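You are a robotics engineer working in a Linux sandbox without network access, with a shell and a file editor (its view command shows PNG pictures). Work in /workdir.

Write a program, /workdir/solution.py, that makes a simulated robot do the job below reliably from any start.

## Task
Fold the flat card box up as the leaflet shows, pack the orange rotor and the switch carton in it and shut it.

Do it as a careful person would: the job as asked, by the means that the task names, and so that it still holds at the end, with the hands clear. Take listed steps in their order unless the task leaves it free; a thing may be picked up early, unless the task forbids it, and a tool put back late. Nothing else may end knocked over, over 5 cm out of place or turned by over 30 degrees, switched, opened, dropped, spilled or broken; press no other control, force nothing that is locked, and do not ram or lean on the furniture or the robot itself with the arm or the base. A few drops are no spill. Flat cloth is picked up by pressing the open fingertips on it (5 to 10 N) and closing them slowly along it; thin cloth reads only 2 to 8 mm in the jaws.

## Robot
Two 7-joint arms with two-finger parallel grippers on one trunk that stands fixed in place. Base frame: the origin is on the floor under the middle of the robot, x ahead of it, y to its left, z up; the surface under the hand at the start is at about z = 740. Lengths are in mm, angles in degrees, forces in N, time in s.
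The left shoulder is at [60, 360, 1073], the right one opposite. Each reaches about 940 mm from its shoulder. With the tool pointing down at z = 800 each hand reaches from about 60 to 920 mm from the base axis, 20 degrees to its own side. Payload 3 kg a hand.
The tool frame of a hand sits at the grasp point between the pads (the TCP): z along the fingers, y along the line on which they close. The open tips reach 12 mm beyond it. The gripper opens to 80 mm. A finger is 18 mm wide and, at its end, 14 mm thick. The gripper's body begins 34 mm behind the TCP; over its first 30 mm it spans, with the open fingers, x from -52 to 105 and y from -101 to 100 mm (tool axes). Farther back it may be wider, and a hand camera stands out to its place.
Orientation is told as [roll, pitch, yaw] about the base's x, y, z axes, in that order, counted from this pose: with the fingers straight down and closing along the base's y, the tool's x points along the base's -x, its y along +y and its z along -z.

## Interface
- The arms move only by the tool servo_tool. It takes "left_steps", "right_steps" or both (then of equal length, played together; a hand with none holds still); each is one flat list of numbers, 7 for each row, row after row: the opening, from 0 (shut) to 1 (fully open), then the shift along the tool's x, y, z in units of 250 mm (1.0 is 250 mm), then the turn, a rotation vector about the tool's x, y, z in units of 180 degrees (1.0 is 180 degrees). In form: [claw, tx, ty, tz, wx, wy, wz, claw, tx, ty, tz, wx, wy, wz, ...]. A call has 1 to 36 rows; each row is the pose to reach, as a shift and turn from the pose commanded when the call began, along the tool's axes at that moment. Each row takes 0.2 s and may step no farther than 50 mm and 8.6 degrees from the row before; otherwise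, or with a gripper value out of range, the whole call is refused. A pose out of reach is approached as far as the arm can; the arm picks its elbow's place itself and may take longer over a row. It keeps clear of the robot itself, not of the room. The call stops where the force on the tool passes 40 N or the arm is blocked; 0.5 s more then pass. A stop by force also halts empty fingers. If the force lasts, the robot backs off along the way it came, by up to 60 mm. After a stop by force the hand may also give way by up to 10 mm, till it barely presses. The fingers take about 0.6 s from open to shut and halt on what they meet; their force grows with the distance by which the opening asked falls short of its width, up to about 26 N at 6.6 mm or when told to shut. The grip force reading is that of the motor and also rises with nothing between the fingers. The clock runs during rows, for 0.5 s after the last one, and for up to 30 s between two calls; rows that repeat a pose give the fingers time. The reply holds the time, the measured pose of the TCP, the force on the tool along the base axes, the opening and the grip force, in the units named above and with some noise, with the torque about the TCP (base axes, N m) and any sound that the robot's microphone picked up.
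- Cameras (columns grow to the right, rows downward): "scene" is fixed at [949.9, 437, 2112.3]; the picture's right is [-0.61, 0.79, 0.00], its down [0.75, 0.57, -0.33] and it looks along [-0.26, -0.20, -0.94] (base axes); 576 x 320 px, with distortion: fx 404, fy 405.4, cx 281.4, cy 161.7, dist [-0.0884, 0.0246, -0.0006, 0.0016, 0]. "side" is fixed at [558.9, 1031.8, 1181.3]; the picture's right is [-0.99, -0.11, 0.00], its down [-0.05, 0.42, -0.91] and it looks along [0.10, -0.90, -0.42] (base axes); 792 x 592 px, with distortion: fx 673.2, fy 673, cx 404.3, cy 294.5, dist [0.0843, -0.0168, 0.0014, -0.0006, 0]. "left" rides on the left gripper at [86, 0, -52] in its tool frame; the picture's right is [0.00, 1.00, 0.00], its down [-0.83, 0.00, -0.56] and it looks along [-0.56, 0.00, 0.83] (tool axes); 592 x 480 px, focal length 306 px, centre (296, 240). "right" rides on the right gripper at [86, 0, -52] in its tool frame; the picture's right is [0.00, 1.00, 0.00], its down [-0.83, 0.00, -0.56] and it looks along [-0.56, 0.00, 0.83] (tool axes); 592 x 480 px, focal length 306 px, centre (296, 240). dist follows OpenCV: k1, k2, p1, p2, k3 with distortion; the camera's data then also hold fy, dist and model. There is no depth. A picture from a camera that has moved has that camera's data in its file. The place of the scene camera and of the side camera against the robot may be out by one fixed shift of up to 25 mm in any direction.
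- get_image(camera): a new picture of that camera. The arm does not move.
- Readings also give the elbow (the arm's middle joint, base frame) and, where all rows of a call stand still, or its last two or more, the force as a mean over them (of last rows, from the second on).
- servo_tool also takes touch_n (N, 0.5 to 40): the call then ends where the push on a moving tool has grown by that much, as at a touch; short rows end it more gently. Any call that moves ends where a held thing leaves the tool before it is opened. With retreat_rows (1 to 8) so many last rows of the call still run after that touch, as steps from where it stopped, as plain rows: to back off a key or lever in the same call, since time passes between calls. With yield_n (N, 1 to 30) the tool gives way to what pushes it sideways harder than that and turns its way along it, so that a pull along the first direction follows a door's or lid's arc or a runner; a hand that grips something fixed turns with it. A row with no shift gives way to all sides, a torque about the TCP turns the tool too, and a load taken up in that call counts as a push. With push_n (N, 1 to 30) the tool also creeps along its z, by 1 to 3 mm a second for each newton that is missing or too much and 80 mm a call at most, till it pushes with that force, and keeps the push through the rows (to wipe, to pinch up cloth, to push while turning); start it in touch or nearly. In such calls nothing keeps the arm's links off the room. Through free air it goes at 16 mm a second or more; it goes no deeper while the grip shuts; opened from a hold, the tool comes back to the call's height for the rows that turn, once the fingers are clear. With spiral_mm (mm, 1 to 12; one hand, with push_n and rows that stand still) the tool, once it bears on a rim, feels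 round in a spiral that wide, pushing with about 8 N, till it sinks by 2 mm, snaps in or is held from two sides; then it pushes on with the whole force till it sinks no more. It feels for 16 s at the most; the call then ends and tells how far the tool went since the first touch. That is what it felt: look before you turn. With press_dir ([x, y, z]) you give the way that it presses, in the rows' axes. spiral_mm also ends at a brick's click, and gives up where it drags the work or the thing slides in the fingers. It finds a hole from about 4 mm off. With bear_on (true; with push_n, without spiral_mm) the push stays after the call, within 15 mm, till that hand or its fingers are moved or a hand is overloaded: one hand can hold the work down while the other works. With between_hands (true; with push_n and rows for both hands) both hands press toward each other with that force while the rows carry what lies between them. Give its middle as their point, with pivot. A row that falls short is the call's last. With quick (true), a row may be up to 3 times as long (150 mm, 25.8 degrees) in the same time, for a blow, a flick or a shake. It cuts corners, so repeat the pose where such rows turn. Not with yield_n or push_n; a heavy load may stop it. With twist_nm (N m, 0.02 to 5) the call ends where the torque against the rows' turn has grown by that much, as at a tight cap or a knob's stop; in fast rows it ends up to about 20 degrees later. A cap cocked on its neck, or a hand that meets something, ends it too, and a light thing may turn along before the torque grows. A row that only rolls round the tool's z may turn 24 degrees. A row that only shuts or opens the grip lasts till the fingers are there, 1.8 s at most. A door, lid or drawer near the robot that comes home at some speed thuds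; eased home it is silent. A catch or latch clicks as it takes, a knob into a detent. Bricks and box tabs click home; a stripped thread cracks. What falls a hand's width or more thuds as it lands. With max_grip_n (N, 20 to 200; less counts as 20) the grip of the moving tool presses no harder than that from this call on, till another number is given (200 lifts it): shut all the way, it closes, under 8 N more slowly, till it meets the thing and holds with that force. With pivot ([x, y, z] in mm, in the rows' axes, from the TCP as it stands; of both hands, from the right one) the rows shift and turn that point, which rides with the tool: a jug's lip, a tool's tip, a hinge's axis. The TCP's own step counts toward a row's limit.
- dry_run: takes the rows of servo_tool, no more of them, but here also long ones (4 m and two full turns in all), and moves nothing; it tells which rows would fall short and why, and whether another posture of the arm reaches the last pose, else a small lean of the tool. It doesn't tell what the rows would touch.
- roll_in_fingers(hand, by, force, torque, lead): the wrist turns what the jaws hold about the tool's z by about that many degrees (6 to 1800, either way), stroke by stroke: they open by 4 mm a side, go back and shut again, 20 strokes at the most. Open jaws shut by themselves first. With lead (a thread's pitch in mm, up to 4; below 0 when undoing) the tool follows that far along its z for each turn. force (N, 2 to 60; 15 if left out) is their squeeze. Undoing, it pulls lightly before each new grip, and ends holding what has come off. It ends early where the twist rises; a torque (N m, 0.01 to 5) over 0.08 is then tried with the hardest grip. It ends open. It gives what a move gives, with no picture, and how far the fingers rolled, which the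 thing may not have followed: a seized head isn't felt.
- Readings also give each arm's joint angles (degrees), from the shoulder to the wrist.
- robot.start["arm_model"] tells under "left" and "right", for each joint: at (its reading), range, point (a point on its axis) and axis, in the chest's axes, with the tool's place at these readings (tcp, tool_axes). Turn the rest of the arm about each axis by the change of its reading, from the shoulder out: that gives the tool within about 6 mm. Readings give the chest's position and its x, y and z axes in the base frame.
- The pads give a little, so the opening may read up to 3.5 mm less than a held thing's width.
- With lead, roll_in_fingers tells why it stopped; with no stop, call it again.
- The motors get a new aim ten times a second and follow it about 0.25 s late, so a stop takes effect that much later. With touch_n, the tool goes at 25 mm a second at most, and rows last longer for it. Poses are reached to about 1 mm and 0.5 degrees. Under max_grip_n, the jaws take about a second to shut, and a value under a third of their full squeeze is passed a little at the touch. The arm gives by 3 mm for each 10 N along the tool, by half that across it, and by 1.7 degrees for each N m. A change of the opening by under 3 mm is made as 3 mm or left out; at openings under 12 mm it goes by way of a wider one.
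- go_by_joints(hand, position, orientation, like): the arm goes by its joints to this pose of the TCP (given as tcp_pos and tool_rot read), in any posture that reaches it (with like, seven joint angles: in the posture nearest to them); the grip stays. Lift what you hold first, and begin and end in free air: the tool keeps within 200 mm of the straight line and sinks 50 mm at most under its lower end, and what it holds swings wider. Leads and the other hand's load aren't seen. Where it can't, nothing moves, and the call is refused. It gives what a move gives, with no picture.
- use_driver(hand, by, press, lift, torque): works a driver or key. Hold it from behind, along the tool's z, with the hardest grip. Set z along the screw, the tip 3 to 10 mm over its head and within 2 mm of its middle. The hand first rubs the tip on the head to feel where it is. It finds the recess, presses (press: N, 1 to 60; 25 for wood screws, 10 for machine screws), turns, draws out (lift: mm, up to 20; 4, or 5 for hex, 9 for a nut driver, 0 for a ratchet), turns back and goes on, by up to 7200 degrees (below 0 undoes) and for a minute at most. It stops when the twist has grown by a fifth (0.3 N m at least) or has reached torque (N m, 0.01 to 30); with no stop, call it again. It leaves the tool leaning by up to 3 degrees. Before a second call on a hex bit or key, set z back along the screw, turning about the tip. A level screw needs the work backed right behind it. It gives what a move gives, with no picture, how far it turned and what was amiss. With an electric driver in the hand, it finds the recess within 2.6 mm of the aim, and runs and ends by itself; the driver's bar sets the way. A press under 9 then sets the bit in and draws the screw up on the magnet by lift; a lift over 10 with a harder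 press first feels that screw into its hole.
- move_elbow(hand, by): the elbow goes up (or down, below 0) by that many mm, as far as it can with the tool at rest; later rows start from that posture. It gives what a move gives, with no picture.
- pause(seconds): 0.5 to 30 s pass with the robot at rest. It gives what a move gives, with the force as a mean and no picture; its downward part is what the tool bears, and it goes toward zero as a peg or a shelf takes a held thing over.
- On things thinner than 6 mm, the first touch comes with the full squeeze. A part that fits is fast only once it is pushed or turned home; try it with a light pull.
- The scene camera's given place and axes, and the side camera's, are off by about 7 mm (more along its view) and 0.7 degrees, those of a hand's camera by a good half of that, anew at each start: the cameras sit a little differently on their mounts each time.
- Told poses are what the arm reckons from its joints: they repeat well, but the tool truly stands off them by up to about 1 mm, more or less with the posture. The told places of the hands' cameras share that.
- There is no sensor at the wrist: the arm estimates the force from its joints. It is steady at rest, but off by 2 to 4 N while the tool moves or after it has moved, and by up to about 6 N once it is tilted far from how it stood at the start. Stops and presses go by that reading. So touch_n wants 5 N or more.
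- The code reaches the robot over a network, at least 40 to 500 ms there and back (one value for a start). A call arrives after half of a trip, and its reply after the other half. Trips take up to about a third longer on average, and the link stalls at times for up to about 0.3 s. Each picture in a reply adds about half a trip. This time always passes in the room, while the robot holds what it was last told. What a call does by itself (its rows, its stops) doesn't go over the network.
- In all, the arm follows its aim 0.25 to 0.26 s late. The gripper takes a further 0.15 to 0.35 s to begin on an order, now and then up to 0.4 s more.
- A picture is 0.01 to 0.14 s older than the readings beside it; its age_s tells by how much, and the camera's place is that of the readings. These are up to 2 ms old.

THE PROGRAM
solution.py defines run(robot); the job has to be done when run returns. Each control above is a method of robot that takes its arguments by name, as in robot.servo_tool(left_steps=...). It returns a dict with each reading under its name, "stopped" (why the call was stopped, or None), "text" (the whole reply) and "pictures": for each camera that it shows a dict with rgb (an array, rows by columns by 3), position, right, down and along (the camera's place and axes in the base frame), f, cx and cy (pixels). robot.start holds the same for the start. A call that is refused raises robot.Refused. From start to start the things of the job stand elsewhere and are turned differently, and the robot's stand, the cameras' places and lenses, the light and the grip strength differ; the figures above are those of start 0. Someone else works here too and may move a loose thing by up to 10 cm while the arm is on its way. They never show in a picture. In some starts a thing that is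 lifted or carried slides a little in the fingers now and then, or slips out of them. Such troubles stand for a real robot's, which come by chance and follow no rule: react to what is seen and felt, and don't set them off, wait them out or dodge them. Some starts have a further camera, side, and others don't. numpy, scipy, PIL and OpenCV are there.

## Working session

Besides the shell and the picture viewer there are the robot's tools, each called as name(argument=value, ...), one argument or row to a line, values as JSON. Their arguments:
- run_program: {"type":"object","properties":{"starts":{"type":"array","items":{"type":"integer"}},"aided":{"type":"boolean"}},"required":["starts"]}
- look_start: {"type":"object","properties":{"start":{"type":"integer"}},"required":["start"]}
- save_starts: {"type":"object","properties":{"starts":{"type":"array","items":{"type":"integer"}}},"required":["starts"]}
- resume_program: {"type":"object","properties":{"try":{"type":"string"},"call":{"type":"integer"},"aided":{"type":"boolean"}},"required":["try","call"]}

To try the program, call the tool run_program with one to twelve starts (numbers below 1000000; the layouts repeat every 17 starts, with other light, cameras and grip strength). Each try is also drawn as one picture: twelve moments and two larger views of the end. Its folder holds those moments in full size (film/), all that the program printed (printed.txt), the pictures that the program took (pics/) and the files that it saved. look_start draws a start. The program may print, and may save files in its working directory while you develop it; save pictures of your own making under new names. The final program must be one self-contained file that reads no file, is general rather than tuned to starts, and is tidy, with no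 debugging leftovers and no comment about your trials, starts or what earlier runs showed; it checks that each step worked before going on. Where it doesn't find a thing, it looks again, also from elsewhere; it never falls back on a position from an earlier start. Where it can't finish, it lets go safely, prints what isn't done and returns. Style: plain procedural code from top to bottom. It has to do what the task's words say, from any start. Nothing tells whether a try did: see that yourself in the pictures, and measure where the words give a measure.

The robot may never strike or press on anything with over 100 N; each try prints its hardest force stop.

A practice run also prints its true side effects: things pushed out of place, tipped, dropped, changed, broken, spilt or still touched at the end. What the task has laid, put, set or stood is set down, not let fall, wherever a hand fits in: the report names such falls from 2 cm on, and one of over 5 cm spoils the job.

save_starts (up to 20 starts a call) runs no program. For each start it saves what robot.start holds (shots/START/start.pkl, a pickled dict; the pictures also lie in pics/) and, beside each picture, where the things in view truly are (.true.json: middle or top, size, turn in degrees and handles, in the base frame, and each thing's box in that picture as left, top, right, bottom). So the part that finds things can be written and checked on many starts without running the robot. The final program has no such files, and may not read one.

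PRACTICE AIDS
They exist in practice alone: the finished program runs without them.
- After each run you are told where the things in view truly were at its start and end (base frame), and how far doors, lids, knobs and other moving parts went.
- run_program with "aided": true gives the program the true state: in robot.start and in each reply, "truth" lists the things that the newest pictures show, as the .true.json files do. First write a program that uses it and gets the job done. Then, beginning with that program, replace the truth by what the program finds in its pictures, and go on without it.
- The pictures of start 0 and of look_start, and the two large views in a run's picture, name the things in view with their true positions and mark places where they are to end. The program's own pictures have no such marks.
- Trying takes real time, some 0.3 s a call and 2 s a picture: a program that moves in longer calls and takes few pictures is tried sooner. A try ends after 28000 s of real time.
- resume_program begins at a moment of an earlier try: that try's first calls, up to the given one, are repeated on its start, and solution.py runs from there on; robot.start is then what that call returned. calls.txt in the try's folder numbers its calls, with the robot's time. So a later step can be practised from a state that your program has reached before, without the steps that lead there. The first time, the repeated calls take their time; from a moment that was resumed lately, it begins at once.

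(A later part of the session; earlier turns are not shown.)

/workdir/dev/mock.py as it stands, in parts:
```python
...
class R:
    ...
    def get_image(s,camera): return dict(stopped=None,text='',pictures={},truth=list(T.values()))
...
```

```bash
cd /workdir; cat src/b_vision.py src/z_dev.py; cat dev/ed.py dev/L dev/D dev/F; cat dev/mont.py
```

```text
# ---------------------------------------------------------------- looking

def take_view(hand):
    picture = note(S['robot'].get_image(camera=hand))['pictures'][hand]
    dev_record(hand)  #dev
    return make_view(picture, hand)


def adopt(model):
    S['model'] = model
    set_box(*model[POSE])


def overviews():
    """Yield both hands' views of the table from high up, from one place after another."""
    for x, left, right in ((500, 260, -120), (600, 170, -260), (440, 380, -20)):
        go(**{hand: raised(hand, 290) for hand in HANDS})
        go(**{hand: place([x, y, TABLE + 310], turn(V, 10) @ DOWN, width=80) for hand, y in zip(HANDS, (left, right))}, hold=1)
        yield [take_view(hand) for hand in HANDS]


def leave_overview():
    x, y, _ = S['box']
    go(left=place([x - 40, max(y, 60) + 200, TABLE + 240], across('left')), right=place([520, -110, TABLE + 240], across('right')))


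def find_box():
    """Search the whole table for the box; returns the views that show it."""
    for views in overviews():
        model = search_box(views, S['model'])
        if box_shows(views, model):
            adopt(model)
            return views
    raise GiveUp('finding the box')


def search_item(name):
    """Search the whole table for an item."""
    for views in overviews():
        spot = spot_item(name, views)
        if spot is not None:
            return spot
    raise GiveUp('finding the ' + name)


def find_item(name):
    """Find an item again with the right hand, which hovers where it last was."""
    spot = spot_item(name, [take_view('right')])
    if spot is None:
        move('right', within_reach(raised('right', 230)), hold=1)
        spot = spot_item(name, [take_view('right')])
    if spot is None:
        spot = search_item(name)
        leave_overview()
        go_home()
    S['items'][name] = spot


def survey():
    """Find the blank, both items and the table's edges."""
    views = find_box()
    for name in ('rotor', 'carton'):
        spot = spot_item(name, views)
        S['items'][name] = search_item(name) if spot is None else spot
    map_table(views)
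    stage('survey')  #dev
    leave_overview()


def look(chains=(), loose=()):
    """Bring the hands home and measure the box again; see fit_box for the arguments."""
    for _ in range(4):
        try:
            go_home()
        except Trouble as trouble:
            print('lifting the hands: %s' % trouble)
            log('TROUBLE home', str(trouble)[:90])  #dev
            continue
        expected = np.r_[S['box'], S['model'][3:]]
        S['views'] = [take_view(hand) for hand in HANDS]
        model = fit_box(S['views'], expected, chains, loose)
        if not box_shows(S['views'], model):
            find_box()
            leave_overview()
            continue
        adopt(model)
        for name in ITEMS:
            spot = spot_item(name, S['views'])
            if spot is not None:
                S['items'][name] = spot
        if np.all(np.abs(model - expected)[POSE] < (35, 35, 10)):
            return
    raise GiveUp('finding the box')


def calibrate():
    """Measure the hands' cameras against the flat blank; the folding wants it known to about a millimetre."""
    for _ in range(3):
        look()
        before = S['model']
        go(left=pose([-55, 255, 200], DOWN), right=within_reach(pose([-55, -125, 200], DOWN)), hold=1)
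        views = [take_view(hand) for hand in HANDS] + S['views']
        adopt(fit_mounts(views, before))
        if box_overlap(views, S['model']) > 0.8 * box_overlap(views, S['model'], 'clear'):
            stage('calib')  #dev
            return go_home()
        adopt(before)
    raise GiveUp('measuring the blank')

import pickle, json
np.set_printoptions(precision=1, suppress=True, linewidth=200)
DEV = dict(T={}, calls=0, shown={}, rec=[])
TN = {'near side': 'left side', 'far side': 'right side', 'near front ear': 'left front ear', 'far front ear': 'right front ear', 'near back ear': 'left back ear', 'far back ear': 'right back ear', 'front wall': 'front wall', 'wall top': 'wall top', 'inner wall': 'inner wall', 'back wall': 'back wall', 'lid': 'lid', 'flap': 'lid flap', 'near wing': 'left lid wing', 'far wing': 'right lid wing'}
SH = dict(zip(TN, 'Ns Fs NF FF NB FB fw wt iw bw lid flap Nw Fw'.split()))
LAY = {(639,216):(468,-255),(599,76):(357,-310),(634,163):(457,-250),(665,265):(514,-196),(605,74):(386,-270),(746,295):(510,-289),(696,204):(482,-290),(670,100):(500,-320),(570,187):(360,-250),(655,-17):(503,-345),(644,115):(332,-300),(568,65):(350,-310),(652,215):(460,-235),(587,126):(421,-255),(569,142):(360,-290),(539,113):(421,-260),(535,155):(414,-245)}
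AM = {'left': {'at': [22.4, -3.34, 4.91, 120.94, 0.4, 62.33, 27.03], 'point': [[60.0, 360.0, 0.0], [60.0, 360.0, 0.0], [43.0, 367.0, 315.5], [116.2, 329.2, 320.3], [452.7, 156.1, 215.4], [452.7, 156.1, 215.4], [531.1, 115.8, 108.5]], 'axis': [[0.0, 0.0, -1.0], [0.3811, 0.9245, 0.0], [0.0539, -0.0222, -0.9983], [0.4587, 0.8886, 0.005], [-0.7885, 0.4044, 0.4635], [0.4558, 0.8901, -0.0012], [-0.0004, 0.0015, 1.0]], 'tcp': [531.1, 115.6, 8.5], 'tool_axes': [[-1.0, 0.0016, -0.0004], [0.0016, 1.0, -0.0015], [0.0004, -0.0015, -1.0]]}, 'right': {'at': [2.9, -10.7, 4.22, 139.84, 1.01, 50.85, 6.4], 'point': [[60.0, -360.0, 0.0], [60.0, -360.0, 0.0], [1.4, -363.0, 310.5], [81.8, -352.8, 325.8], [429.3, -312.3, 147.2], [429.3, -312.3, 147.2], [516.7, -302.4, 40.2]], 'axis': [[0.0, 0.0, 1.0], [-0.0507, 0.9987, 0.0], [-0.1855, -0.0094, 0.9826], [-0.1228, 0.9923, -0.0137], [0.7705, 0.0866, -0.6315], [-0.1117, 0.9937, 0.0], [-0.0001, 0.0, -1.0]], 'tcp': [516.7, -302.4, -59.8], 'tool_axes': [[-1.0, -0.0002, 0.0001], [-0.0002, 1.0, 0.0], [-0.0001, 0.0, -1.0]]}}
def fk(h, q):
    m = AM[h]; Rr = np.eye(3); t = np.zeros(3); P = []; A = []
    for p, a, d in zip(m['point'], m['axis'], np.array(q) - m['at']):
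        p = np.array(p); a = np.array(a); P.append(Rr @ p + t); A.append(Rr @ a)
        Q = Rotation.from_rotvec(a * np.radians(d)).as_matrix(); t = t + Rr @ (p - Q @ p); Rr = Rr @ Q
    o = np.array([0, 0, 1073.0])
    return np.array(P) + o, np.array(A), Rr @ np.array(m['tcp']) + t + o, Rr @ np.array(m['tool_axes']).T
def caps(h, q):
    P, A, p, R = fk(h, q); w = P[5]; b = A[5] * (1 if h == 'right' else -1); f = A[4] * np.sign(A[4] @ (w - P[3])); x, y, z = R.T
    return {'upper': (P[1], P[2], 65), 'elbow': (P[3] - 55 * A[3], P[3] + 55 * A[3], 58), 'fore': (w - 310 * f, w - 210 * f, 58), 'thin': (w - 200 * f + 70 * b, w + 80 * b, 32),
            'head': (w, w + 75 * b, 50), 'l6': (w, p - 207 * z, 48), 'l7': (p - 130 * z, p - 250 * z, 45), 'body': (p - 65 * z - 72 * y, p - 65 * z + 72 * y, 32),
            'block': (p - 50 * z - 38 * x, p - 110 * z - 38 * x, 16), 'cam': (p - 56 * z + 88 * x, p - 100 * z + 40 * x, 18)}
def gap(ql, qr):
    a = caps('left', ql); b = caps('right', qr); s = np.linspace(0, 1, 14)[:, None]; best = []
    for i, (p0, p1, r) in a.items():
        for j, (q0, q1, t) in b.items():
            best.append((np.linalg.norm((p0 + s * (p1 - p0))[:, None] - (q0 + s * (q1 - q0))[None], axis=2).min() - r - t, i, j))
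    return min(best)
def swivel(h, q=None):
    P, A, p, R = fk(h, q); ax = P[5] - P[1]; ax /= np.linalg.norm(ax); e = P[3] - P[1]; e -= ax * (e @ ax)
    up = np.array([0, 0, 1.]) - ax * ax[2]; up /= np.linalg.norm(up); out = np.cross(up, ax) * (1 if h == 'left' else -1)
    return np.degrees(np.arctan2(e @ out, e @ up))
def log(*a, file='log.txt'):
    with open(file, 'a') as f: print(*a, file=f)
def detail(*a): log(*a, file='detail.txt')
def dev_note(r):
    DEV['calls'] += 1
    for t in r.get('truth') or []: DEV['T'][t['name'].replace('flat card box ', '')] = t
    DEV['seen'] = [t['name'].replace('flat card box ', '') for t in r.get('truth') or []]
    S.setdefault('fresh', set()).update(DEV['seen'])
    extra = [l for l in r['text'].split('\n') if l and not l.startswith(('left_', 'right_', 'chest', 'clock', 'left joints', 'right joints', 'stops so far', 'picture', 'camera'))]
    extra = ' | '.join(extra).replace('(the readings are from after the stop); the commanded pose is now the measured one', '').replace('; the commanded pose is now the measured one', '')
    if extra and 'left_tcp_pos' in r and not r.get('pictures'): detail('   >>', extra[:170])
    if 'leant' in extra or 'thud' in extra or 'crack' in extra: log('   >>', extra[:120])
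def dev_start(robot):
    global RESUME
    RESUME, STATE = RESUMES[min(RESUMES, key=lambda c: abs(c - robot.start['clock']))] if robot.start['clock'] > 1 else (0, None)
    dev_note(robot.start); DEV['calls'] = RESUME
    if RESUME:
        S.update(STATE); adopt(S['model']); S['margins'] = np.full((225, 325), 99.); S['views'] = [take_view(h) for h in HANDS]
        if S['clicks'] and angle('front wall') > 82 and angle('wall top') + angle('inner wall') > 155:
            S['model'][[HINGE[n] for n in NAMES[1:] if 'side' in n or 'ear' in n.split() or n in ('front wall', 'wall top', 'inner wall')]] = 89.5
def true_box():
    T = DEV['T']; b = T['flat card box']; yaw = b['yaw']; c = np.array(b['centre'], float)
    ref = {'left side': (-91.5, 0), 'right side': (91.5, 0), 'front wall': (0, -86.5), 'back wall': (0, 86.5)}
    if abs(T.get('back wall', {'now': 9})['now']) < 1.5:
        ref['lid'] = (0, 139.5)
        if abs(T.get('lid', {'now': 9})['now']) < 1.5: ref['lid flap'] = (0, 302.4)
    ks = [k for k in ref if k in S['fresh']]
    if len(ks) >= 3:
        A = np.array([(0, 0)] + [ref[k] for k in ks], float); Q = np.array([c[:2]] + [T[k]['pivot'][:2] for k in ks], float); a = A - A.mean(0); q = Q - Q.mean(0)
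        y = np.degrees(np.arctan2((a[:, 0] * q[:, 1] - a[:, 1] * q[:, 0]).sum(), (a * q).sum())); yaw = np.clip(y, yaw - .5, yaw + .5)
        c = Q.mean(0) - turn(Z, yaw)[:2, :2] @ A.mean(0)
    return np.array([c[0], c[1], yaw])
def dev_record(c):
    T = DEV['T']
    if c == 'left': S['fresh'] = set(DEV['seen'])
    if 'flat card box' in T:
        log(json.dumps(dict(call=DEV['calls'], cam=c, box=list(true_box()), angles={k: T[v]['now'] for k, v in TN.items() if v in T}, seen=DEV['seen'], items={n: T[n] for n in ('orange rotor', 'switch carton') if n in T}, hands={h: [measured(h)[0].tolist(), measured(h)[1].tolist(), opening(h)] for h in HANDS})), file='truth.jsonl')
    else: log(json.dumps(dict(call=DEV['calls'], cam=c, model=list(S['model']))), file='truth.jsonl')
def dev_angles(every=False):
    T = DEV['T']; out = []
    for k, v in TN.items():
        if v in T and (abs(T[v]['now'] - DEV['shown'].get((every, k), 0)) > 0.9): DEV['shown'][every, k] = T[v]['now']; out.append('%s=%.0f' % (SH[k], T[v]['now']))
    return ' '.join(out)
def st(tag):
    r = S['reply']; s = '%s #%d t=%.0f ' % (tag, DEV['calls'], r['clock'])
    for h in HANDS:
        p, R = measured(h); q = in_box(p + R[:, 2] * 12)
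        if q[2] < 150 or 'lift' in tag: s += '%s %.0f %.0f %.1f F %.0f %.0f %.0f%s ' % (h[0].upper(), *q, *(S['axes'].T @ r[h + '_wrist_force']), ' w%.0f' % opening(h) if opening(h) > 1 else '')
    g = gap(r['left_joint angles'], r['right_joint angles'])
    s += 'sw%.0f/%.0f ' % tuple(swivel(h, r[h + '_joint angles']) for h in HANDS) + ('gap%.0f %s-%s ' % g if g[0] < 22 else '')
    if 'flat card box' in DEV['T']:
        b = DEV['T']['flat card box']; s += '| %.0f %.0f y%.0f%s ' % (*in_box(b['centre'])[:2], b['yaw'], ' t%.0f' % b['tilt'] if b['tilt'] else '') + dev_angles()
    detail(s.replace('-0 ', '0 '))
def stage(what):
    s = '%s #%d t=%.0f box %.0f %.0f %.1f ' % (''.join(w[:5] for w in what.replace('the ', '').split()), DEV['calls'], S['reply']['clock'], *S['box'])
    T = DEV['T']
    if 'flat card box' in T: s += 'e %.1f %.1f %.1f ' % tuple(S['box'] - true_box())
    for k, v in TN.items():
        tr = T[v]['now'] if v in T else None
        if abs(angle(k) - DEV['shown'].get(('v', k), 0)) > 3.5 or tr is not None and abs(tr - DEV['shown'].get(('t', k), 0)) > 3.5:
            DEV['shown']['v', k] = angle(k); DEV['shown']['t', k] = tr or 0; s += '%s=%.0f%s ' % (SH[k], angle(k), '' if tr is None else '/%.0f' % tr)
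    if any(w in what for w in ('aside', 'nearer', 'survey')): s += ' '.join('%s %.0f %.0f %.0f' % (k, *v) for k, v in S['items'].items())
    if 'survey' in what: s += ' edge %.0f' % S['edge']
    log(s); detail('==', s)
    with np.printoptions(precision=4): log(DEV['calls'], repr({k: S[k] for k in ('model', 'items', 'edge', 'work', 'clicks') if k in S}).replace('\n', ''), file='states.txt')
import re
def sub(path, old, new):
    s=open(path).read(); assert s.count(old)==1,(path,old,s.count(old)); open(path,'w').write(s.replace(old,new))
def func(path, name, new):
    s=open(path).read(); m=re.search(r'^def %s\(.*?(?=^def |^# ---|\Z)'%name, s, re.S|re.M); assert m,name
    open(path,'w').write(s[:m.start()]+(new.strip('\n')+'\n\n\n' if new else '')+s[m.end():])
A='/workdir/src/a_core.py'; M='/workdir/src/b_model.py'; B='/workdir/src/b_vision.py'; C='/workdir/src/c_steps.py'; D='/workdir/src/d_items.py'; ZD='/workdir/src/z_dev.py'
#!/bin/bash
# L [run]: stage logs of all tries of a run
n=${1:-$(ls /workdir/runs | tail -1 | cut -c1-3)}
for d in /workdir/runs/${n}_*; do echo "# $(basename $d)"; cat $d/log.txt | sed 's/  */ /g; s/-0\.0/0/g'; done
#!/bin/bash
# D try from to : detail lines between call numbers
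awk -v a=$2 -v b=$3 '{if(match($0,/#[0-9]+/)) n=substr($0,RSTART+1,RLENGTH-1)+0; if(n>=a&&n<=b) print}' /workdir/runs/$1/detail.txt | sed 's/ t=[0-9]*//; s/  */ /g' | cut -c1-${4:-140}
#!/bin/bash
# F try [lines]: compact right-hand detail
cat /workdir/runs/$1/detail.txt | sed -E 's/#[0-9]+ t=[0-9]+ //; s/L [-0-9. ]+F [-0-9 ]+w[0-9]+ //; s/sw[-0-9\/]+ //; s/(Ns|Fs|NF|FF|NB|FB)=[0-9]+ ?//g' | head -${2:-60}
import sys
from PIL import Image, ImageDraw
import os
args=sys.argv[1:]
rot=False; cols=3; sc=1.0
while args[0].startswith('-'):
    a=args.pop(0)
    if a=='-r': rot=True
    elif a=='-c': cols=int(args.pop(0))
    elif a=='-s': sc=float(args.pop(0))
ims=[Image.open(a).convert('RGB') for a in args]
if rot: ims=[i.rotate(180) for i in ims]
ims=[i.resize((int(i.width*sc),int(i.height*sc)),Image.LANCZOS) for i in ims]
W=max(i.width for i in ims);H=max(i.height for i in ims)
cols=min(cols,len(ims))
m=Image.new('RGB',(W*cols,H*((len(ims)+cols-1)//cols)))
for j,i in enumerate(ims):
    ImageDraw.Draw(i).text((3,3),os.path.basename(args[j]),fill=(255,255,0))
    m.paste(i,((j%cols)*W,(j//cols)*H))
m.save('/workdir/dev/m.png')
```

```bash
cd /workdir; dev/L 072 | grep -A60 'start43' | head -48; echo; dev/D 072_start43 270 330 130 | head -70
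```

```text
# 072_start43
surve #4 t=4 box 654 -16 -7.2 rotor 908 -151 146 carton 567 -295 142 edge 504
bringblankintoreach #19 t=35 box 606 148 0.1 
bringblankintoreach #32 t=55 box 597 143 -0.2 
calib #39 t=63 box 595 143 0.2 
liftifarside #60 t=102 box 594 144 0.7 Fs=28 
liftinearside #80 t=136 box 596 144 0.8 Ns=31 
creassides #90 t=159 box 595 144 1.3 Ns=75 Fs=74 
foldifarfrontear #108 t=193 box 595 144 1.2 FF=86 
foldinearfrontear #127 t=229 box 595 145 1.4 NF=86 
foldifarbackear #147 t=268 box 595 145 1.6 FB=90 
foldinearbackear #166 t=305 box 597 145 1.2 NB=93 
turniupfrontstrip #186 t=344 box 597 147 1.2 wt=18 
foldiandlockifrontwall #234 t=445 box 598 149 1.2 Ns=88 Fs=89 fw=89 wt=75 iw=113 
sliditraywithireach #243 t=465 box 595 91 0.0 NF=90 wt=90 iw=90 
foldifarwing #270 t=520 box 596 92 0.7 Fw=88 
foldinearwing #298 t=575 box 597 93 0.3 
foldinearwing #325 t=628 box 598 93 0.2 
foldinearwing #353 t=682 box 598 93 -0.4 Nw=4 
GIVEUP folding the near wing
# 072_start44
surve #4 t=3 box 646 116 7.8 rotor 603 -134 177 carton 619 -261 43 edge 352
bringblankintoreach #19 t=36 box 466 169 -0.6 
calib #26 t=45 box 471 172 -0.7 
liftifarside #47 t=85 box 468 173 -0.1 Fs=29 
liftinearside #66 t=120 box 473 175 0.6 Ns=28 
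creassides #76 t=143 box 472 174 1.2 Ns=75 Fs=74 
foldifarfrontear #94 t=179 box 470 174 0.8 FF=89 
foldinearfrontear #112 t=216 box 471 174 0.9 NF=86 
foldifarbackear #131 t=253 box 469 174 1.2 FB=90 
foldinearbackear #151 t=292 box 469 175 1.1 NB=89 
turniupfrontstrip #171 t=330 box 470 177 1.1 wt=17 
foldiandlockifrontwall #241 t=479 box 467 271 0.7 fw=6 iw=-5 
bringblankback #254 t=504 box 466 164 0.2 
TROUBLE folding and locking the front wall stopped in row 4 (right hand): the force on the tool passed its limit at 43 N
offaim right [-0.7 1.7 -2.6]
foldiandlockifrontwall #293 t=579 box 467 208 0.2 fw=36 iw=54 
bringblankback #307 t=603 box 465 176 -0.5 
TROUBLE folding and locking the front wall stopped in row 5 (right hand): the force on the tool passed its limit at 45 N
offaim left [ 0.1 -0.4 -2.8]
foldiandlockifrontwall #327 t=639 box 466 176 -0.5 fw=18 wt=24 
GIVEUP folding and locking the front wall
# 072_start46
surve #4 t=3 box 652 220 30.0 rotor 755 -90 163 carton 581 -29 137 edge 452
bringblankintoreach #19 t=32 box 556 238 2.8 
bringblankintoreach #33 t=50 box 545 242 0.3 
calib #40 t=55 box 547 242 0.8 
TOUCH stopped in row 3 (right hand): the force on the tool changed by as much as was asked; the commanded pose now lies on the row's line, as far along as the tool got

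== foldifarwing #270 box 596 92 0.7 Fw=88 
hold #278 L -1 339 131.2 F 1 -2 -1 R 0 172 5.6 F -4 -5 20 w50 sw3/16 
 table -1.4 sag -1.0 #283 L -150 261 1.9 F 1 -1 -3 R 0 172 5.6 F -4 -4 19 w50 sw9/16 
 creep d-1 z-1.9 #284 L -144 261 2.5 F 0 -2 -3 R 0 172 5.6 F -4 -4 20 w50 sw8/16 
 creep d-4 z-1.9 #285 L -142 261 1.9 F -3 1 -4 R 0 172 5.6 F -4 -4 19 w50 sw8/16 
 creep d-7 z-1.9 #286 L -140 262 1.8 F -8 2 -3 R 1 172 5.5 F 0 -2 18 w50 sw8/16 
a30 #287 L -132 262 24.7 F 1 -2 -3 R 2 172 5.6 F 2 -3 18 w50 sw6/16 
top #291 L -64 261 11.9 F 2 -2 -1 R 2 172 5.6 F 2 -2 18 w50 sw7/16 
home out 7 #296 sw1/5 
== foldinearwing #298 box 597 93 0.3 
hold #306 L -1 340 130.7 F 1 0 -1 R -1 172 5.8 F -5 -6 18 w50 sw3/17 
 table -2.0 sag -1.1 #311 L -150 261 1.7 F 1 -1 -2 R 0 172 5.8 F -3 -4 17 w50 sw8/17 
 creep d-1 z-2.0 #312 L -143 261 2.2 F 0 0 -1 R 0 172 5.8 F -3 -4 17 w50 sw8/17 
 creep d-4 z-2.0 #313 L -142 261 2.6 F -6 0 1 R 0 172 5.8 F -3 -4 17 w50 sw8/17 
a30 #314 L -135 261 24.8 F 1 -2 -2 R 0 172 5.8 F -2 -3 17 w50 sw6/17 
top #318 L -64 261 11.7 F 0 -2 -4 R 1 172 5.8 F 0 -2 17 w50 sw6/17 
home out 6 #323 sw1/5 
== foldinearwing #325 box 598 93 0.2 
```

```bash
cd /workdir; cat runs/072_start44/log.txt | tail -22; dev/D 072_start44 171 260 140 | head -60
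```

```text
surve #4 t=3 box 646 116 7.8 rotor 603 -134 177 carton 619 -261 43 edge 352
bringblankintoreach #19 t=36 box 466 169 -0.6 
calib #26 t=45 box 471 172 -0.7 
liftifarside #47 t=85 box 468 173 -0.1 Fs=29 
liftinearside #66 t=120 box 473 175 0.6 Ns=28 
creassides #76 t=143 box 472 174 1.2 Ns=75 Fs=74 
foldifarfrontear #94 t=179 box 470 174 0.8 FF=89 
foldinearfrontear #112 t=216 box 471 174 0.9 NF=86 
foldifarbackear #131 t=253 box 469 174 1.2 FB=90 
foldinearbackear #151 t=292 box 469 175 1.1 NB=89 
turniupfrontstrip #171 t=330 box 470 177 1.1 wt=17 
foldiandlockifrontwall #241 t=479 box 467 271 0.7 fw=6 iw=-5 
bringblankback #254 t=504 box 466 164 0.2 
TROUBLE folding and locking the front wall stopped in row 4 (right hand): the force on the tool passed its limit at 43 N
offaim right [-0.7  1.7 -2.6]
foldiandlockifrontwall #293 t=579 box 467 208 0.2 fw=36 iw=54 
bringblankback #307 t=603 box 465 176 -0.5 
TROUBLE folding and locking the front wall stopped in row 5 (right hand): the force on the tool passed its limit at 45 N
offaim left [ 0.1 -0.4 -2.8]
foldiandlockifrontwall #327 t=639 box 466 176 -0.5 fw=18 wt=24 
GIVEUP folding and locking the front wall
== turniupfrontstrip #171 box 470 177 1.1 wt=17 
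ears held #183 L 0 85 45.3 F -4 2 21 w49 R 0 -213 130.2 F -2 -1 1 sw7/2 
l0 #187 L 1 85 47.3 F 2 1 10 w51 R 0 -201 5.9 F -2 -3 2 sw6/15 
l46 #188 L -1 86 43.9 F 1 3 4 w52 R 0 -130 84.3 F -1 -2 0 sw7/4 
psi25 #196 L -1 85 28.5 F 1 1 0 w52 R -1 -75 59.8 F -1 2 0 w42 sw8/18 
B z30 w38 #203 L -1 85 12.8 F 0 1 1 w52 R 0 -67 30.6 F -2 0 1 w37 sw10/1 
B z24 w30 #204 L -1 85 12.9 F 0 1 1 w52 R 0 -71 23.9 F 0 1 0 w30 sw10/-1 gap20 block-body 
B z15 w27 #205 L -1 85 12.9 F 0 1 1 w52 R -1 -72 15.0 F 1 1 2 w27 sw10/-1 gap20 block-body 
B z14 w22 #208 L -1 145 72.9 F -1 2 1 w52 R 0 -75 14.1 F 0 1 1 w23 sw3/-1 
B z14 w17 #209 L -1 145 72.9 F -1 2 1 w52 R 0 -77 13.5 F -1 1 1 w16 sw3/-1 
B z13 w13 #210 L -1 145 72.9 F -1 2 1 w52 R 0 -80 12.7 F -2 1 1 w14 sw3/-1 
B z8 w13 #211 L -1 145 72.9 F -1 2 1 w52 R 0 -80 8.2 F -2 0 1 w14 sw3/-1 
z15 w13.0 #212 L -1 145 72.9 F -1 2 1 w52 R 0 -80 14.8 F -2 0 1 w13 sw3/-1 
z15 w7.5 #213 L -1 145 72.9 F -1 2 1 w52 R 0 -80 14.9 F -2 0 0 w7 sw3/-1 
z0 w7.5 #214 L -1 145 73.0 F -1 2 1 w52 R 0 -80 3.2 F -2 -1 9 w7 sw3/-1 
z1 w13.0 #215 L -1 145 72.9 F -1 2 1 w52 R 0 -80 3.3 F -1 1 8 w13 sw3/-1 
z-1 w13.0 #216 L -1 145 73.0 F -1 2 1 w52 R 0 -80 3.2 F -4 -1 11 w13 sw3/-1 
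z15 w13.0 #217 L -1 145 72.9 F -1 2 1 w52 R 0 -80 14.8 F -1 1 1 w13 sw3/-1 
z15 w6.0 #218 L -1 145 72.9 F -1 2 1 w52 R 0 -80 14.9 F -2 1 0 w6 sw3/-1 
z0 w6.0 #219 L -1 145 73.0 F -1 2 1 w52 R 0 -80 3.4 F -3 -1 9 w6 sw3/-1 
z1 w13.0 #220 L -1 145 73.0 F -1 2 1 w52 R 0 -80 3.4 F -3 0 8 w12 sw3/-1 
z-1 w13.0 #221 L -1 145 73.0 F -1 2 1 w52 R 0 -80 3.4 F -2 -1 10 w12 sw3/-1 
z15 w13.0 #222 L -1 145 72.9 F -1 2 1 w52 R 0 -80 15.2 F -1 0 1 w12 sw3/-1 
z15 w8.5 #223 L -1 145 72.9 F -1 2 1 w52 R 0 -80 15.2 F -1 -1 0 w9 sw3/-1 
z0 w8.5 #224 L -1 145 73.0 F -1 2 1 w52 R 0 -80 3.1 F -3 -2 7 w9 sw3/-1 
z1 w13.0 #225 L -1 145 73.0 F -1 2 1 w52 R 0 -79 3.2 F -1 -1 8 w13 sw3/-1 
z-1 w13.0 #226 L -1 145 73.0 F -1 2 1 w52 R 0 -79 3.2 F 0 0 9 w13 sw3/-1 
z15 w13.0 #227 L -1 145 72.9 F -1 2 1 w52 R 0 -80 14.6 F -1 1 0 w13 sw3/-1 
z15 w5.0 #228 L -1 145 72.9 F -1 2 1 w52 R 0 -80 14.7 F -1 1 0 w5 sw3/-1 
z0 w5.0 #229 L -1 145 72.9 F -1 2 1 w52 R 0 -79 3.5 F -2 0 8 w5 sw3/-1 
z1 w13.0 #230 L -1 145 72.9 F -1 2 1 w52 R 0 -79 3.5 F -1 2 7 w14 sw3/-1 
z-1 w13.0 #231 L -1 145 73.0 F -1 2 1 w52 R 0 -79 3.5 F -4 0 10 w14 sw3/-1 
home out -17 #235 sw-3/3 
home out -6 #239 sw-1/6 
== foldiandlockifrontwall #241 box 467 271 0.7 fw=6 iw=-5 
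drag0 #248 L -1 231 4.7 F 1 1 11 w40 R -46 -161 4.8 F -3 -1 9 w24 sw4/8 
drag1 #249 L 0 220 4.7 F 0 9 9 w40 R -45 -171 4.8 F -1 4 9 w24 sw6/9 
home out -17 #252 sw-3/6 
== bringblankback #254 box 466 164 0.2 
```

```bash
cd /workdir; tail -14 runs/072_start59/log.txt; dev/D 072_start59 352 460 150 | head -60; echo; cat runs/073_start59/detail.txt | sed 's/ t=[0-9]*//; s/  */ /g' | cut -c1-170
```

```text
foldinearwing #266 t=436 box 472 172 2.7 Nw=87 
foldiflap #301 t=494 box 473 171 2.6 flap=54 
raisibackwall #318 t=524 box 472 172 2.5 bw=25 
packicarto #335 t=552 box 469 172 1.9 
inside carton -43 -18 91 [0. 0.]
packirotor #354 t=584 box 468 173 1.9 
inside rotor 33 30 90 [0. 0.]
shuttlid #391 t=651 box 467 134 1.5 bw=49 lid=47 flap=0 
TROUBLE shutting the lid stopped in row 3 (left hand): the force on the tool passed its limit at 45 N
offaim left [-0.4 -2.5  1. ]
shuttlid #419 t=703 box 471 49 1.4 
TROUBLE shutting the lid stopped in row 3 (left hand): the force on the tool passed its limit at 44 N
shuttlid #434 t=732 box 471 43 1.8 
GIVEUP shutting the lid
home out 16 #352 sw3/14 
== packirotor #354 box 468 173 1.9 
anchor #362 R 0 -77 62.8 F 0 1 23 sw4/45 
under #364 L 0 288 66.1 F 1 0 0 R 0 -77 62.7 F 1 1 23 sw-8/45 
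up #366 L 0 53 127.0 F 3 1 1 R 0 -77 62.7 F 1 1 23 sw-0/45 
clamp #371 L 1 55 65.6 F 2 0 4 w80 R -1 -147 82.8 F -2 3 3 sw-1/47 
f105 #373 L 0 56 65.6 F -1 1 4 w80 R 0 -70 90.4 F 0 0 1 sw-1/35 
g159 #374 L 0 54 64.8 F 1 3 6 w80 R 0 -72 79.3 F 1 -4 1 sw-0/35 
g163 #375 L 1 53 64.1 F 1 7 10 w79 R 1 -76 70.0 F -1 -6 1 sw-0/35 
g166 #376 L 1 51 63.1 F 1 3 9 w80 R 0 -76 67.0 F -1 0 0 sw-0/35 
g168 #377 L 1 50 61.6 F 0 2 7 w80 R 0 -79 66.6 F 1 0 1 sw-1/35 
g172 #380 L 1 49 56.2 F 1 -1 3 w80 R 0 -174 91.1 F 0 2 2 sw-1/38 
g176 #381 L 0 48 54.6 F 0 0 4 w80 R 0 -174 91.1 F 0 2 2 sw-1/38 
g180 #382 L 1 48 53.9 F -1 0 9 w80 R 0 -174 91.2 F 0 2 2 sw-2/38 
home out 49 #385 sw9/22 
home out 45 #389 sw8/18 
== shuttlid #391 box 467 134 1.5 bw=49 lid=47 flap=0 
anchor #396 R -1 -76 62.6 F 0 1 19 sw11/46 
under #398 L 0 241 138.6 F 2 -1 0 R -1 -76 62.6 F 0 2 19 sw-6/46 
up #399 L 1 58 136.8 F -6 9 29 R -1 -76 62.6 F -1 1 18 sw-3/46 
clamp #404 L 1 57 69.9 F 0 2 15 w80 R -2 -147 83.7 F 0 1 2 sw-7/48 
f105 #406 L 2 58 68.9 F 2 3 11 w80 R 0 -70 90.5 F -1 -1 3 sw-7/36 
g159 #407 L 2 56 70.1 F -2 9 20 w80 R 0 -72 79.1 F 2 -1 4 sw-6/35 
g163 #408 L 2 55 72.6 F -4 11 28 w80 R 0 -74 70.0 F -1 0 2 sw-6/35 
g166 #409 L 2 53 73.9 F -5 10 34 w80 R 0 -77 68.4 F 0 -1 2 sw-6/35 
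 >> stopped in row 3 (left hand): the force on the tool passed its limit at 45 N 
trouble #410 L 4 52 77.2 F -1 1 8 w80 R 0 -80 67.5 F 1 0 1 sw-6/35 
home out 58 #413 sw11/18 
home out 43 #417 sw8/9 
== shuttlid #419 box 471 49 1.4 
anchor #425 R 0 -76 62.2 F -2 2 22 sw12/48 
under #427 L 0 241 138.8 F 1 -1 0 R 0 -76 62.2 F 1 0 22 sw-4/48 
up #428 L 2 58 137.9 F -5 10 33 R -1 -76 62.3 F 0 2 19 sw-6/48 
 >> stopped in row 3 (left hand): the force on the tool passed its limit at 44 N 
trouble #429 L 4 60 134.9 F 1 -1 -1 R 0 -76 61.4 F -1 1 3 sw-6/48 
home out 51 #432 sw9/9 
== shuttlid #434 box 471 43 1.8 

anchor #366 R 0 -77 62.7 F -1 1 21 sw4/45 | 0 -2 y2 Ns=89 Fs=89 NF=91 FF=90 NB=88 FB=88 fw=90 wt=88 iw=91 bw=24 flap=50 Nw=88 Fw=89
under #368 L 0 288 65.6 F 2 1 1 R 0 -77 62.6 F -1 2 22 sw-8/45 | 0 -2 y2 flap=57
up #370 L 0 53 126.7 F 1 2 1 R 0 -77 62.6 F 0 2 21 sw-1/45 | 0 -2 y2 NB=90 FB=90 bw=90 lid=26 flap=55
clamp #375 L 0 57 64.4 F 1 0 1 w80 R -1 -147 82.4 F -1 2 2 sw-1/47 | -1 -12 y2 NF=90 lid=60
f105 #377 L 0 58 64.9 F 1 3 0 w80 R 0 -71 90.1 F -1 -3 2 sw-1/35 | 0 1 y2 bw=87 lid=68 flap=106
g159 #378 L 0 54 63.5 F 2 2 4 w80 R 0 -72 79.3 F 0 -2 2 sw-0/35 | -1 1 y2 bw=89 lid=69 flap=112
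g163 #379 L 0 52 62.1 F 1 0 3 w80 R 0 -75 69.9 F 0 -2 0 sw-0/35 | 0 0 y2 lid=72 flap=111
g166 #380 L 0 51 60.2 F 2 2 4 w80 R 1 -77 68.1 F 1 -2 1 sw-0/35 | 0 0 y2 lid=76
g168 #381 L 0 52 58.8 F 1 3 3 w80 R 1 -80 67.5 F 1 -2 2 sw-1/35 | 0 0 y2 lid=79 flap=103
g172 #384 L 0 49 56.3 F 0 0 2 w80 R 0 -174 91.4 F 0 2 2 sw-1/38 | -2 -3 y2 bw=87 lid=84 flap=92
g176 #385 L 0 49 53.7 F 0 2 2 w80 R 0 -174 91.5 F 1 2 2 sw-2/38 | -2 -3 y2 lid=88 flap=90
g180 #386 L 0 49 51.2 F 1 0 1 w80 R 0 -174 91.4 F 1 2 2 sw-3/38 | -2 -3 y2 lid=92 flap=88
home out 50 #389 sw9/22 | -2 -3 y2 
== shuttlid #391 box 467 170 2.1 e 0.1 0.3 0.2 Ns=90/89 Fs=90/89 NF=90/90 FF=90/90 NB=90/90 FB=90/90 fw=90/90 wt=90/89 iw=90/90 bw=89/88 lid=89/92 flap=94/88 Nw=87/88 Fw=
```

```bash
cd /workdir; cat > dev/peek.py <<'EOF'
def run(robot):
    T={}
    for c in ('scene','right','left'):
        r=robot.get_image(camera=c)
        for t in r.get('truth') or []: T[t['name'].replace('flat card box ','')]=t
    try:
        r=robot.get_image(camera='side')
        for t in r.get('truth') or []: T[t['name'].replace('flat card box ','')]=t
    except Exception as e: pass
    b=T['flat card box']
    print('box',b['centre'],b['yaw'],b['tilt'],{k:T[k]['now'] for k in ('back wall','lid','lid flap','left lid wing','right lid wing') if k in T})
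EOF
cp dev/peek.py solution.py; sed -n 368,384p runs/072_start59/calls.txt | cut -c1-80
```

```text
368 614.0 s servo_tool
369 616.3 s servo_tool
370 617.8 s servo_tool
371 619.8 s servo_tool
372 621.8 s servo_tool
373 626.3 s servo_tool
374 628.3 s servo_tool
375 630.0 s servo_tool
376 631.2 s servo_tool
377 632.4 s servo_tool
378 634.1 s servo_tool
379 635.5 s servo_tool
380 636.6 s servo_tool
381 637.8 s servo_tool
382 639.0 s servo_tool
383 642.5 s servo_tool
384 643.6 s servo_tool
```

resume_program(
  try="072_start59",
  call=375,
  aided=true,
)

```text
start 59: the program ran to its end; ended at 630 s after 4 calls; force stops 0; side effects: spares lid is still touched; spares flap is still touched; picture: runs/074_start59/film.png
truly, at the start (base frame, mm): flat card box middle [570.0, 187.0, 741.0], turned 2.0 degrees; orange rotor middle [781.0, -156.0, 749.0], turned -28.0 degrees; flat card box inside top [570.0, 188.0, 743.0], turned 2.0 degrees; switch carton middle [544.0, -175.0, 749.0], turned -119.0 degrees; flat card box back wall middle [566.0, 300.0, 741.0], turned to -0.0 degrees (shut 90.0, open 0.0); flat card box right back ear middle [684.0, 304.0, 741.0], turned to 0.0 degrees (shut 90.0, open 0.0); flat card box right side middle [688.0, 191.0, 741.0], turned to 0.0 degrees (shut 90.0, open 0.0); flat card box lid middle [562.0, 408.0, 741.0], turned to 0.0 degrees (shut 90.0, open 0.0); flat card box right lid wing middle [669.0, 415.0, 741.0], turned to 0.0 degrees (shut 90.0, open 0.0); flat card box left back ear middle [448.0, 295.0, 741.0], turned to 0.0 degrees (shut 90.0, open 0.0); flat card box left side middle [452.0, 182.0, 741.0], turned to 0.0 degrees (shut 90.0, open 0.0); flat card box left lid wing middle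 [454.0, 407.0, 741.0], turned to 0.0 degrees (shut 90.0, open 0.0); flat card box front wall middle [575.0, 74.0, 741.0], turned to -0.0 degrees (shut 90.0, open 0.0); flat card box right front ear middle [693.0, 79.0, 741.0], turned to -0.0 degrees (shut 90.0, open 0.0); leaflet middle [910.0, 194.0, 873.0], turned -90.0 degrees; flat card box lid flap middle [557.0, 511.0, 741.0], turned to 0.0 degrees (shut 90.0, open 0.0)
truly, at the end (base frame, mm): flat card box middle [468.0, 146.0, 741.0], turned 2.0 degrees; flat card box lid flap middle [470.0, 93.0, 854.0], turned to 123.1 degrees (shut 90.0, open 0.0); flat card box wall top middle [471.0, 62.0, 794.0], turned to 91.3 degrees (shut 90.0, open 0.0); flat card box back wall middle [466.0, 232.0, 768.0], turned to 89.6 degrees (shut 90.0, open 0.0); flat card box inner wall middle [470.0, 66.0, 768.0], turned to 87.9 degrees (shut 90.0, open 0.0); flat card box front wall middle [471.0, 59.0, 768.0], turned to 89.5 degrees (shut 90.0, open 0.0); flat card box lid middle [468.0, 162.0, 835.0], turned to 60.3 degrees (shut 90.0, open 0.0); flat card box right back ear middle [528.0, 231.0, 768.0], turned to 89.6 degrees (shut 90.0, open 0.0); flat card box left back ear middle [403.0, 227.0, 768.0], turned to 89.6 degrees (shut 90.0, open 0.0); flat card box left front ear middle [408.0, 60.0, 768.0], turned to 89.6 degrees (shut 90.0, open 0.0); flat card box right lid wing middle [555.0, 151.0, 819.0], turned to 89.4 degrees (shut 90.0, open 0.0); flat card box left lid wing middle [380.0, 146.0, 819.0], turned to 88.0 degrees (shut 90.0, open 0.0); flat card box right side middle [560.0, 148.0, 768.0], turned to 89.3 degrees (shut 90.0, open 0.0); flat card box left side middle [376.0, 143.0, 768.0], turned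 to 89.3 degrees (shut 90.0, open 0.0); leaflet middle [910.0, 194.0, 873.0], turned -90.0 degrees
truly, parts that move: flat card box back wall turns from 90 (shut) to 0 (open) degrees: -0 at the start, -0 to 90.5 on the way, 89.6 at the end; flat card box right back ear turns from 90 (shut) to 0 (open) degrees: 0 at the start, 0 to 90 on the way, 89.6 at the end; flat card box right side turns from 90 (shut) to 0 (open) degrees: 0 at the start, 0 to 89.3 on the way, 89.3 at the end; flat card box lid turns from 90 (shut) to 0 (open) degrees: 0 at the start, -0.7 to 60.3 on the way, 60.3 at the end; flat card box right lid wing turns from 90 (shut) to 0 (open) degrees: 0 at the start, 0 to 89.4 on the way, 89.4 at the end; flat card box left back ear turns from 90 (shut) to 0 (open) degrees: 0 at the start, 0 to 90 on the way, 89.6 at the end; flat card box left side turns from 90 (shut) to 0 (open) degrees: 0 at the start, 0 to 89.3 on the way, 89.3 at the end; flat card box left lid wing turns from 90 (shut) to 0 (open) degrees: 0 at the start, 0 to 88 on the way, 88 at the end
box [468.0, 146.0, 741.0] 2.0 0 {'back wall': 89.6, 'lid': 60.3, 'lid flap': 123.1, 'left lid wing': 88.0, 'right lid wing': 89.4}
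```

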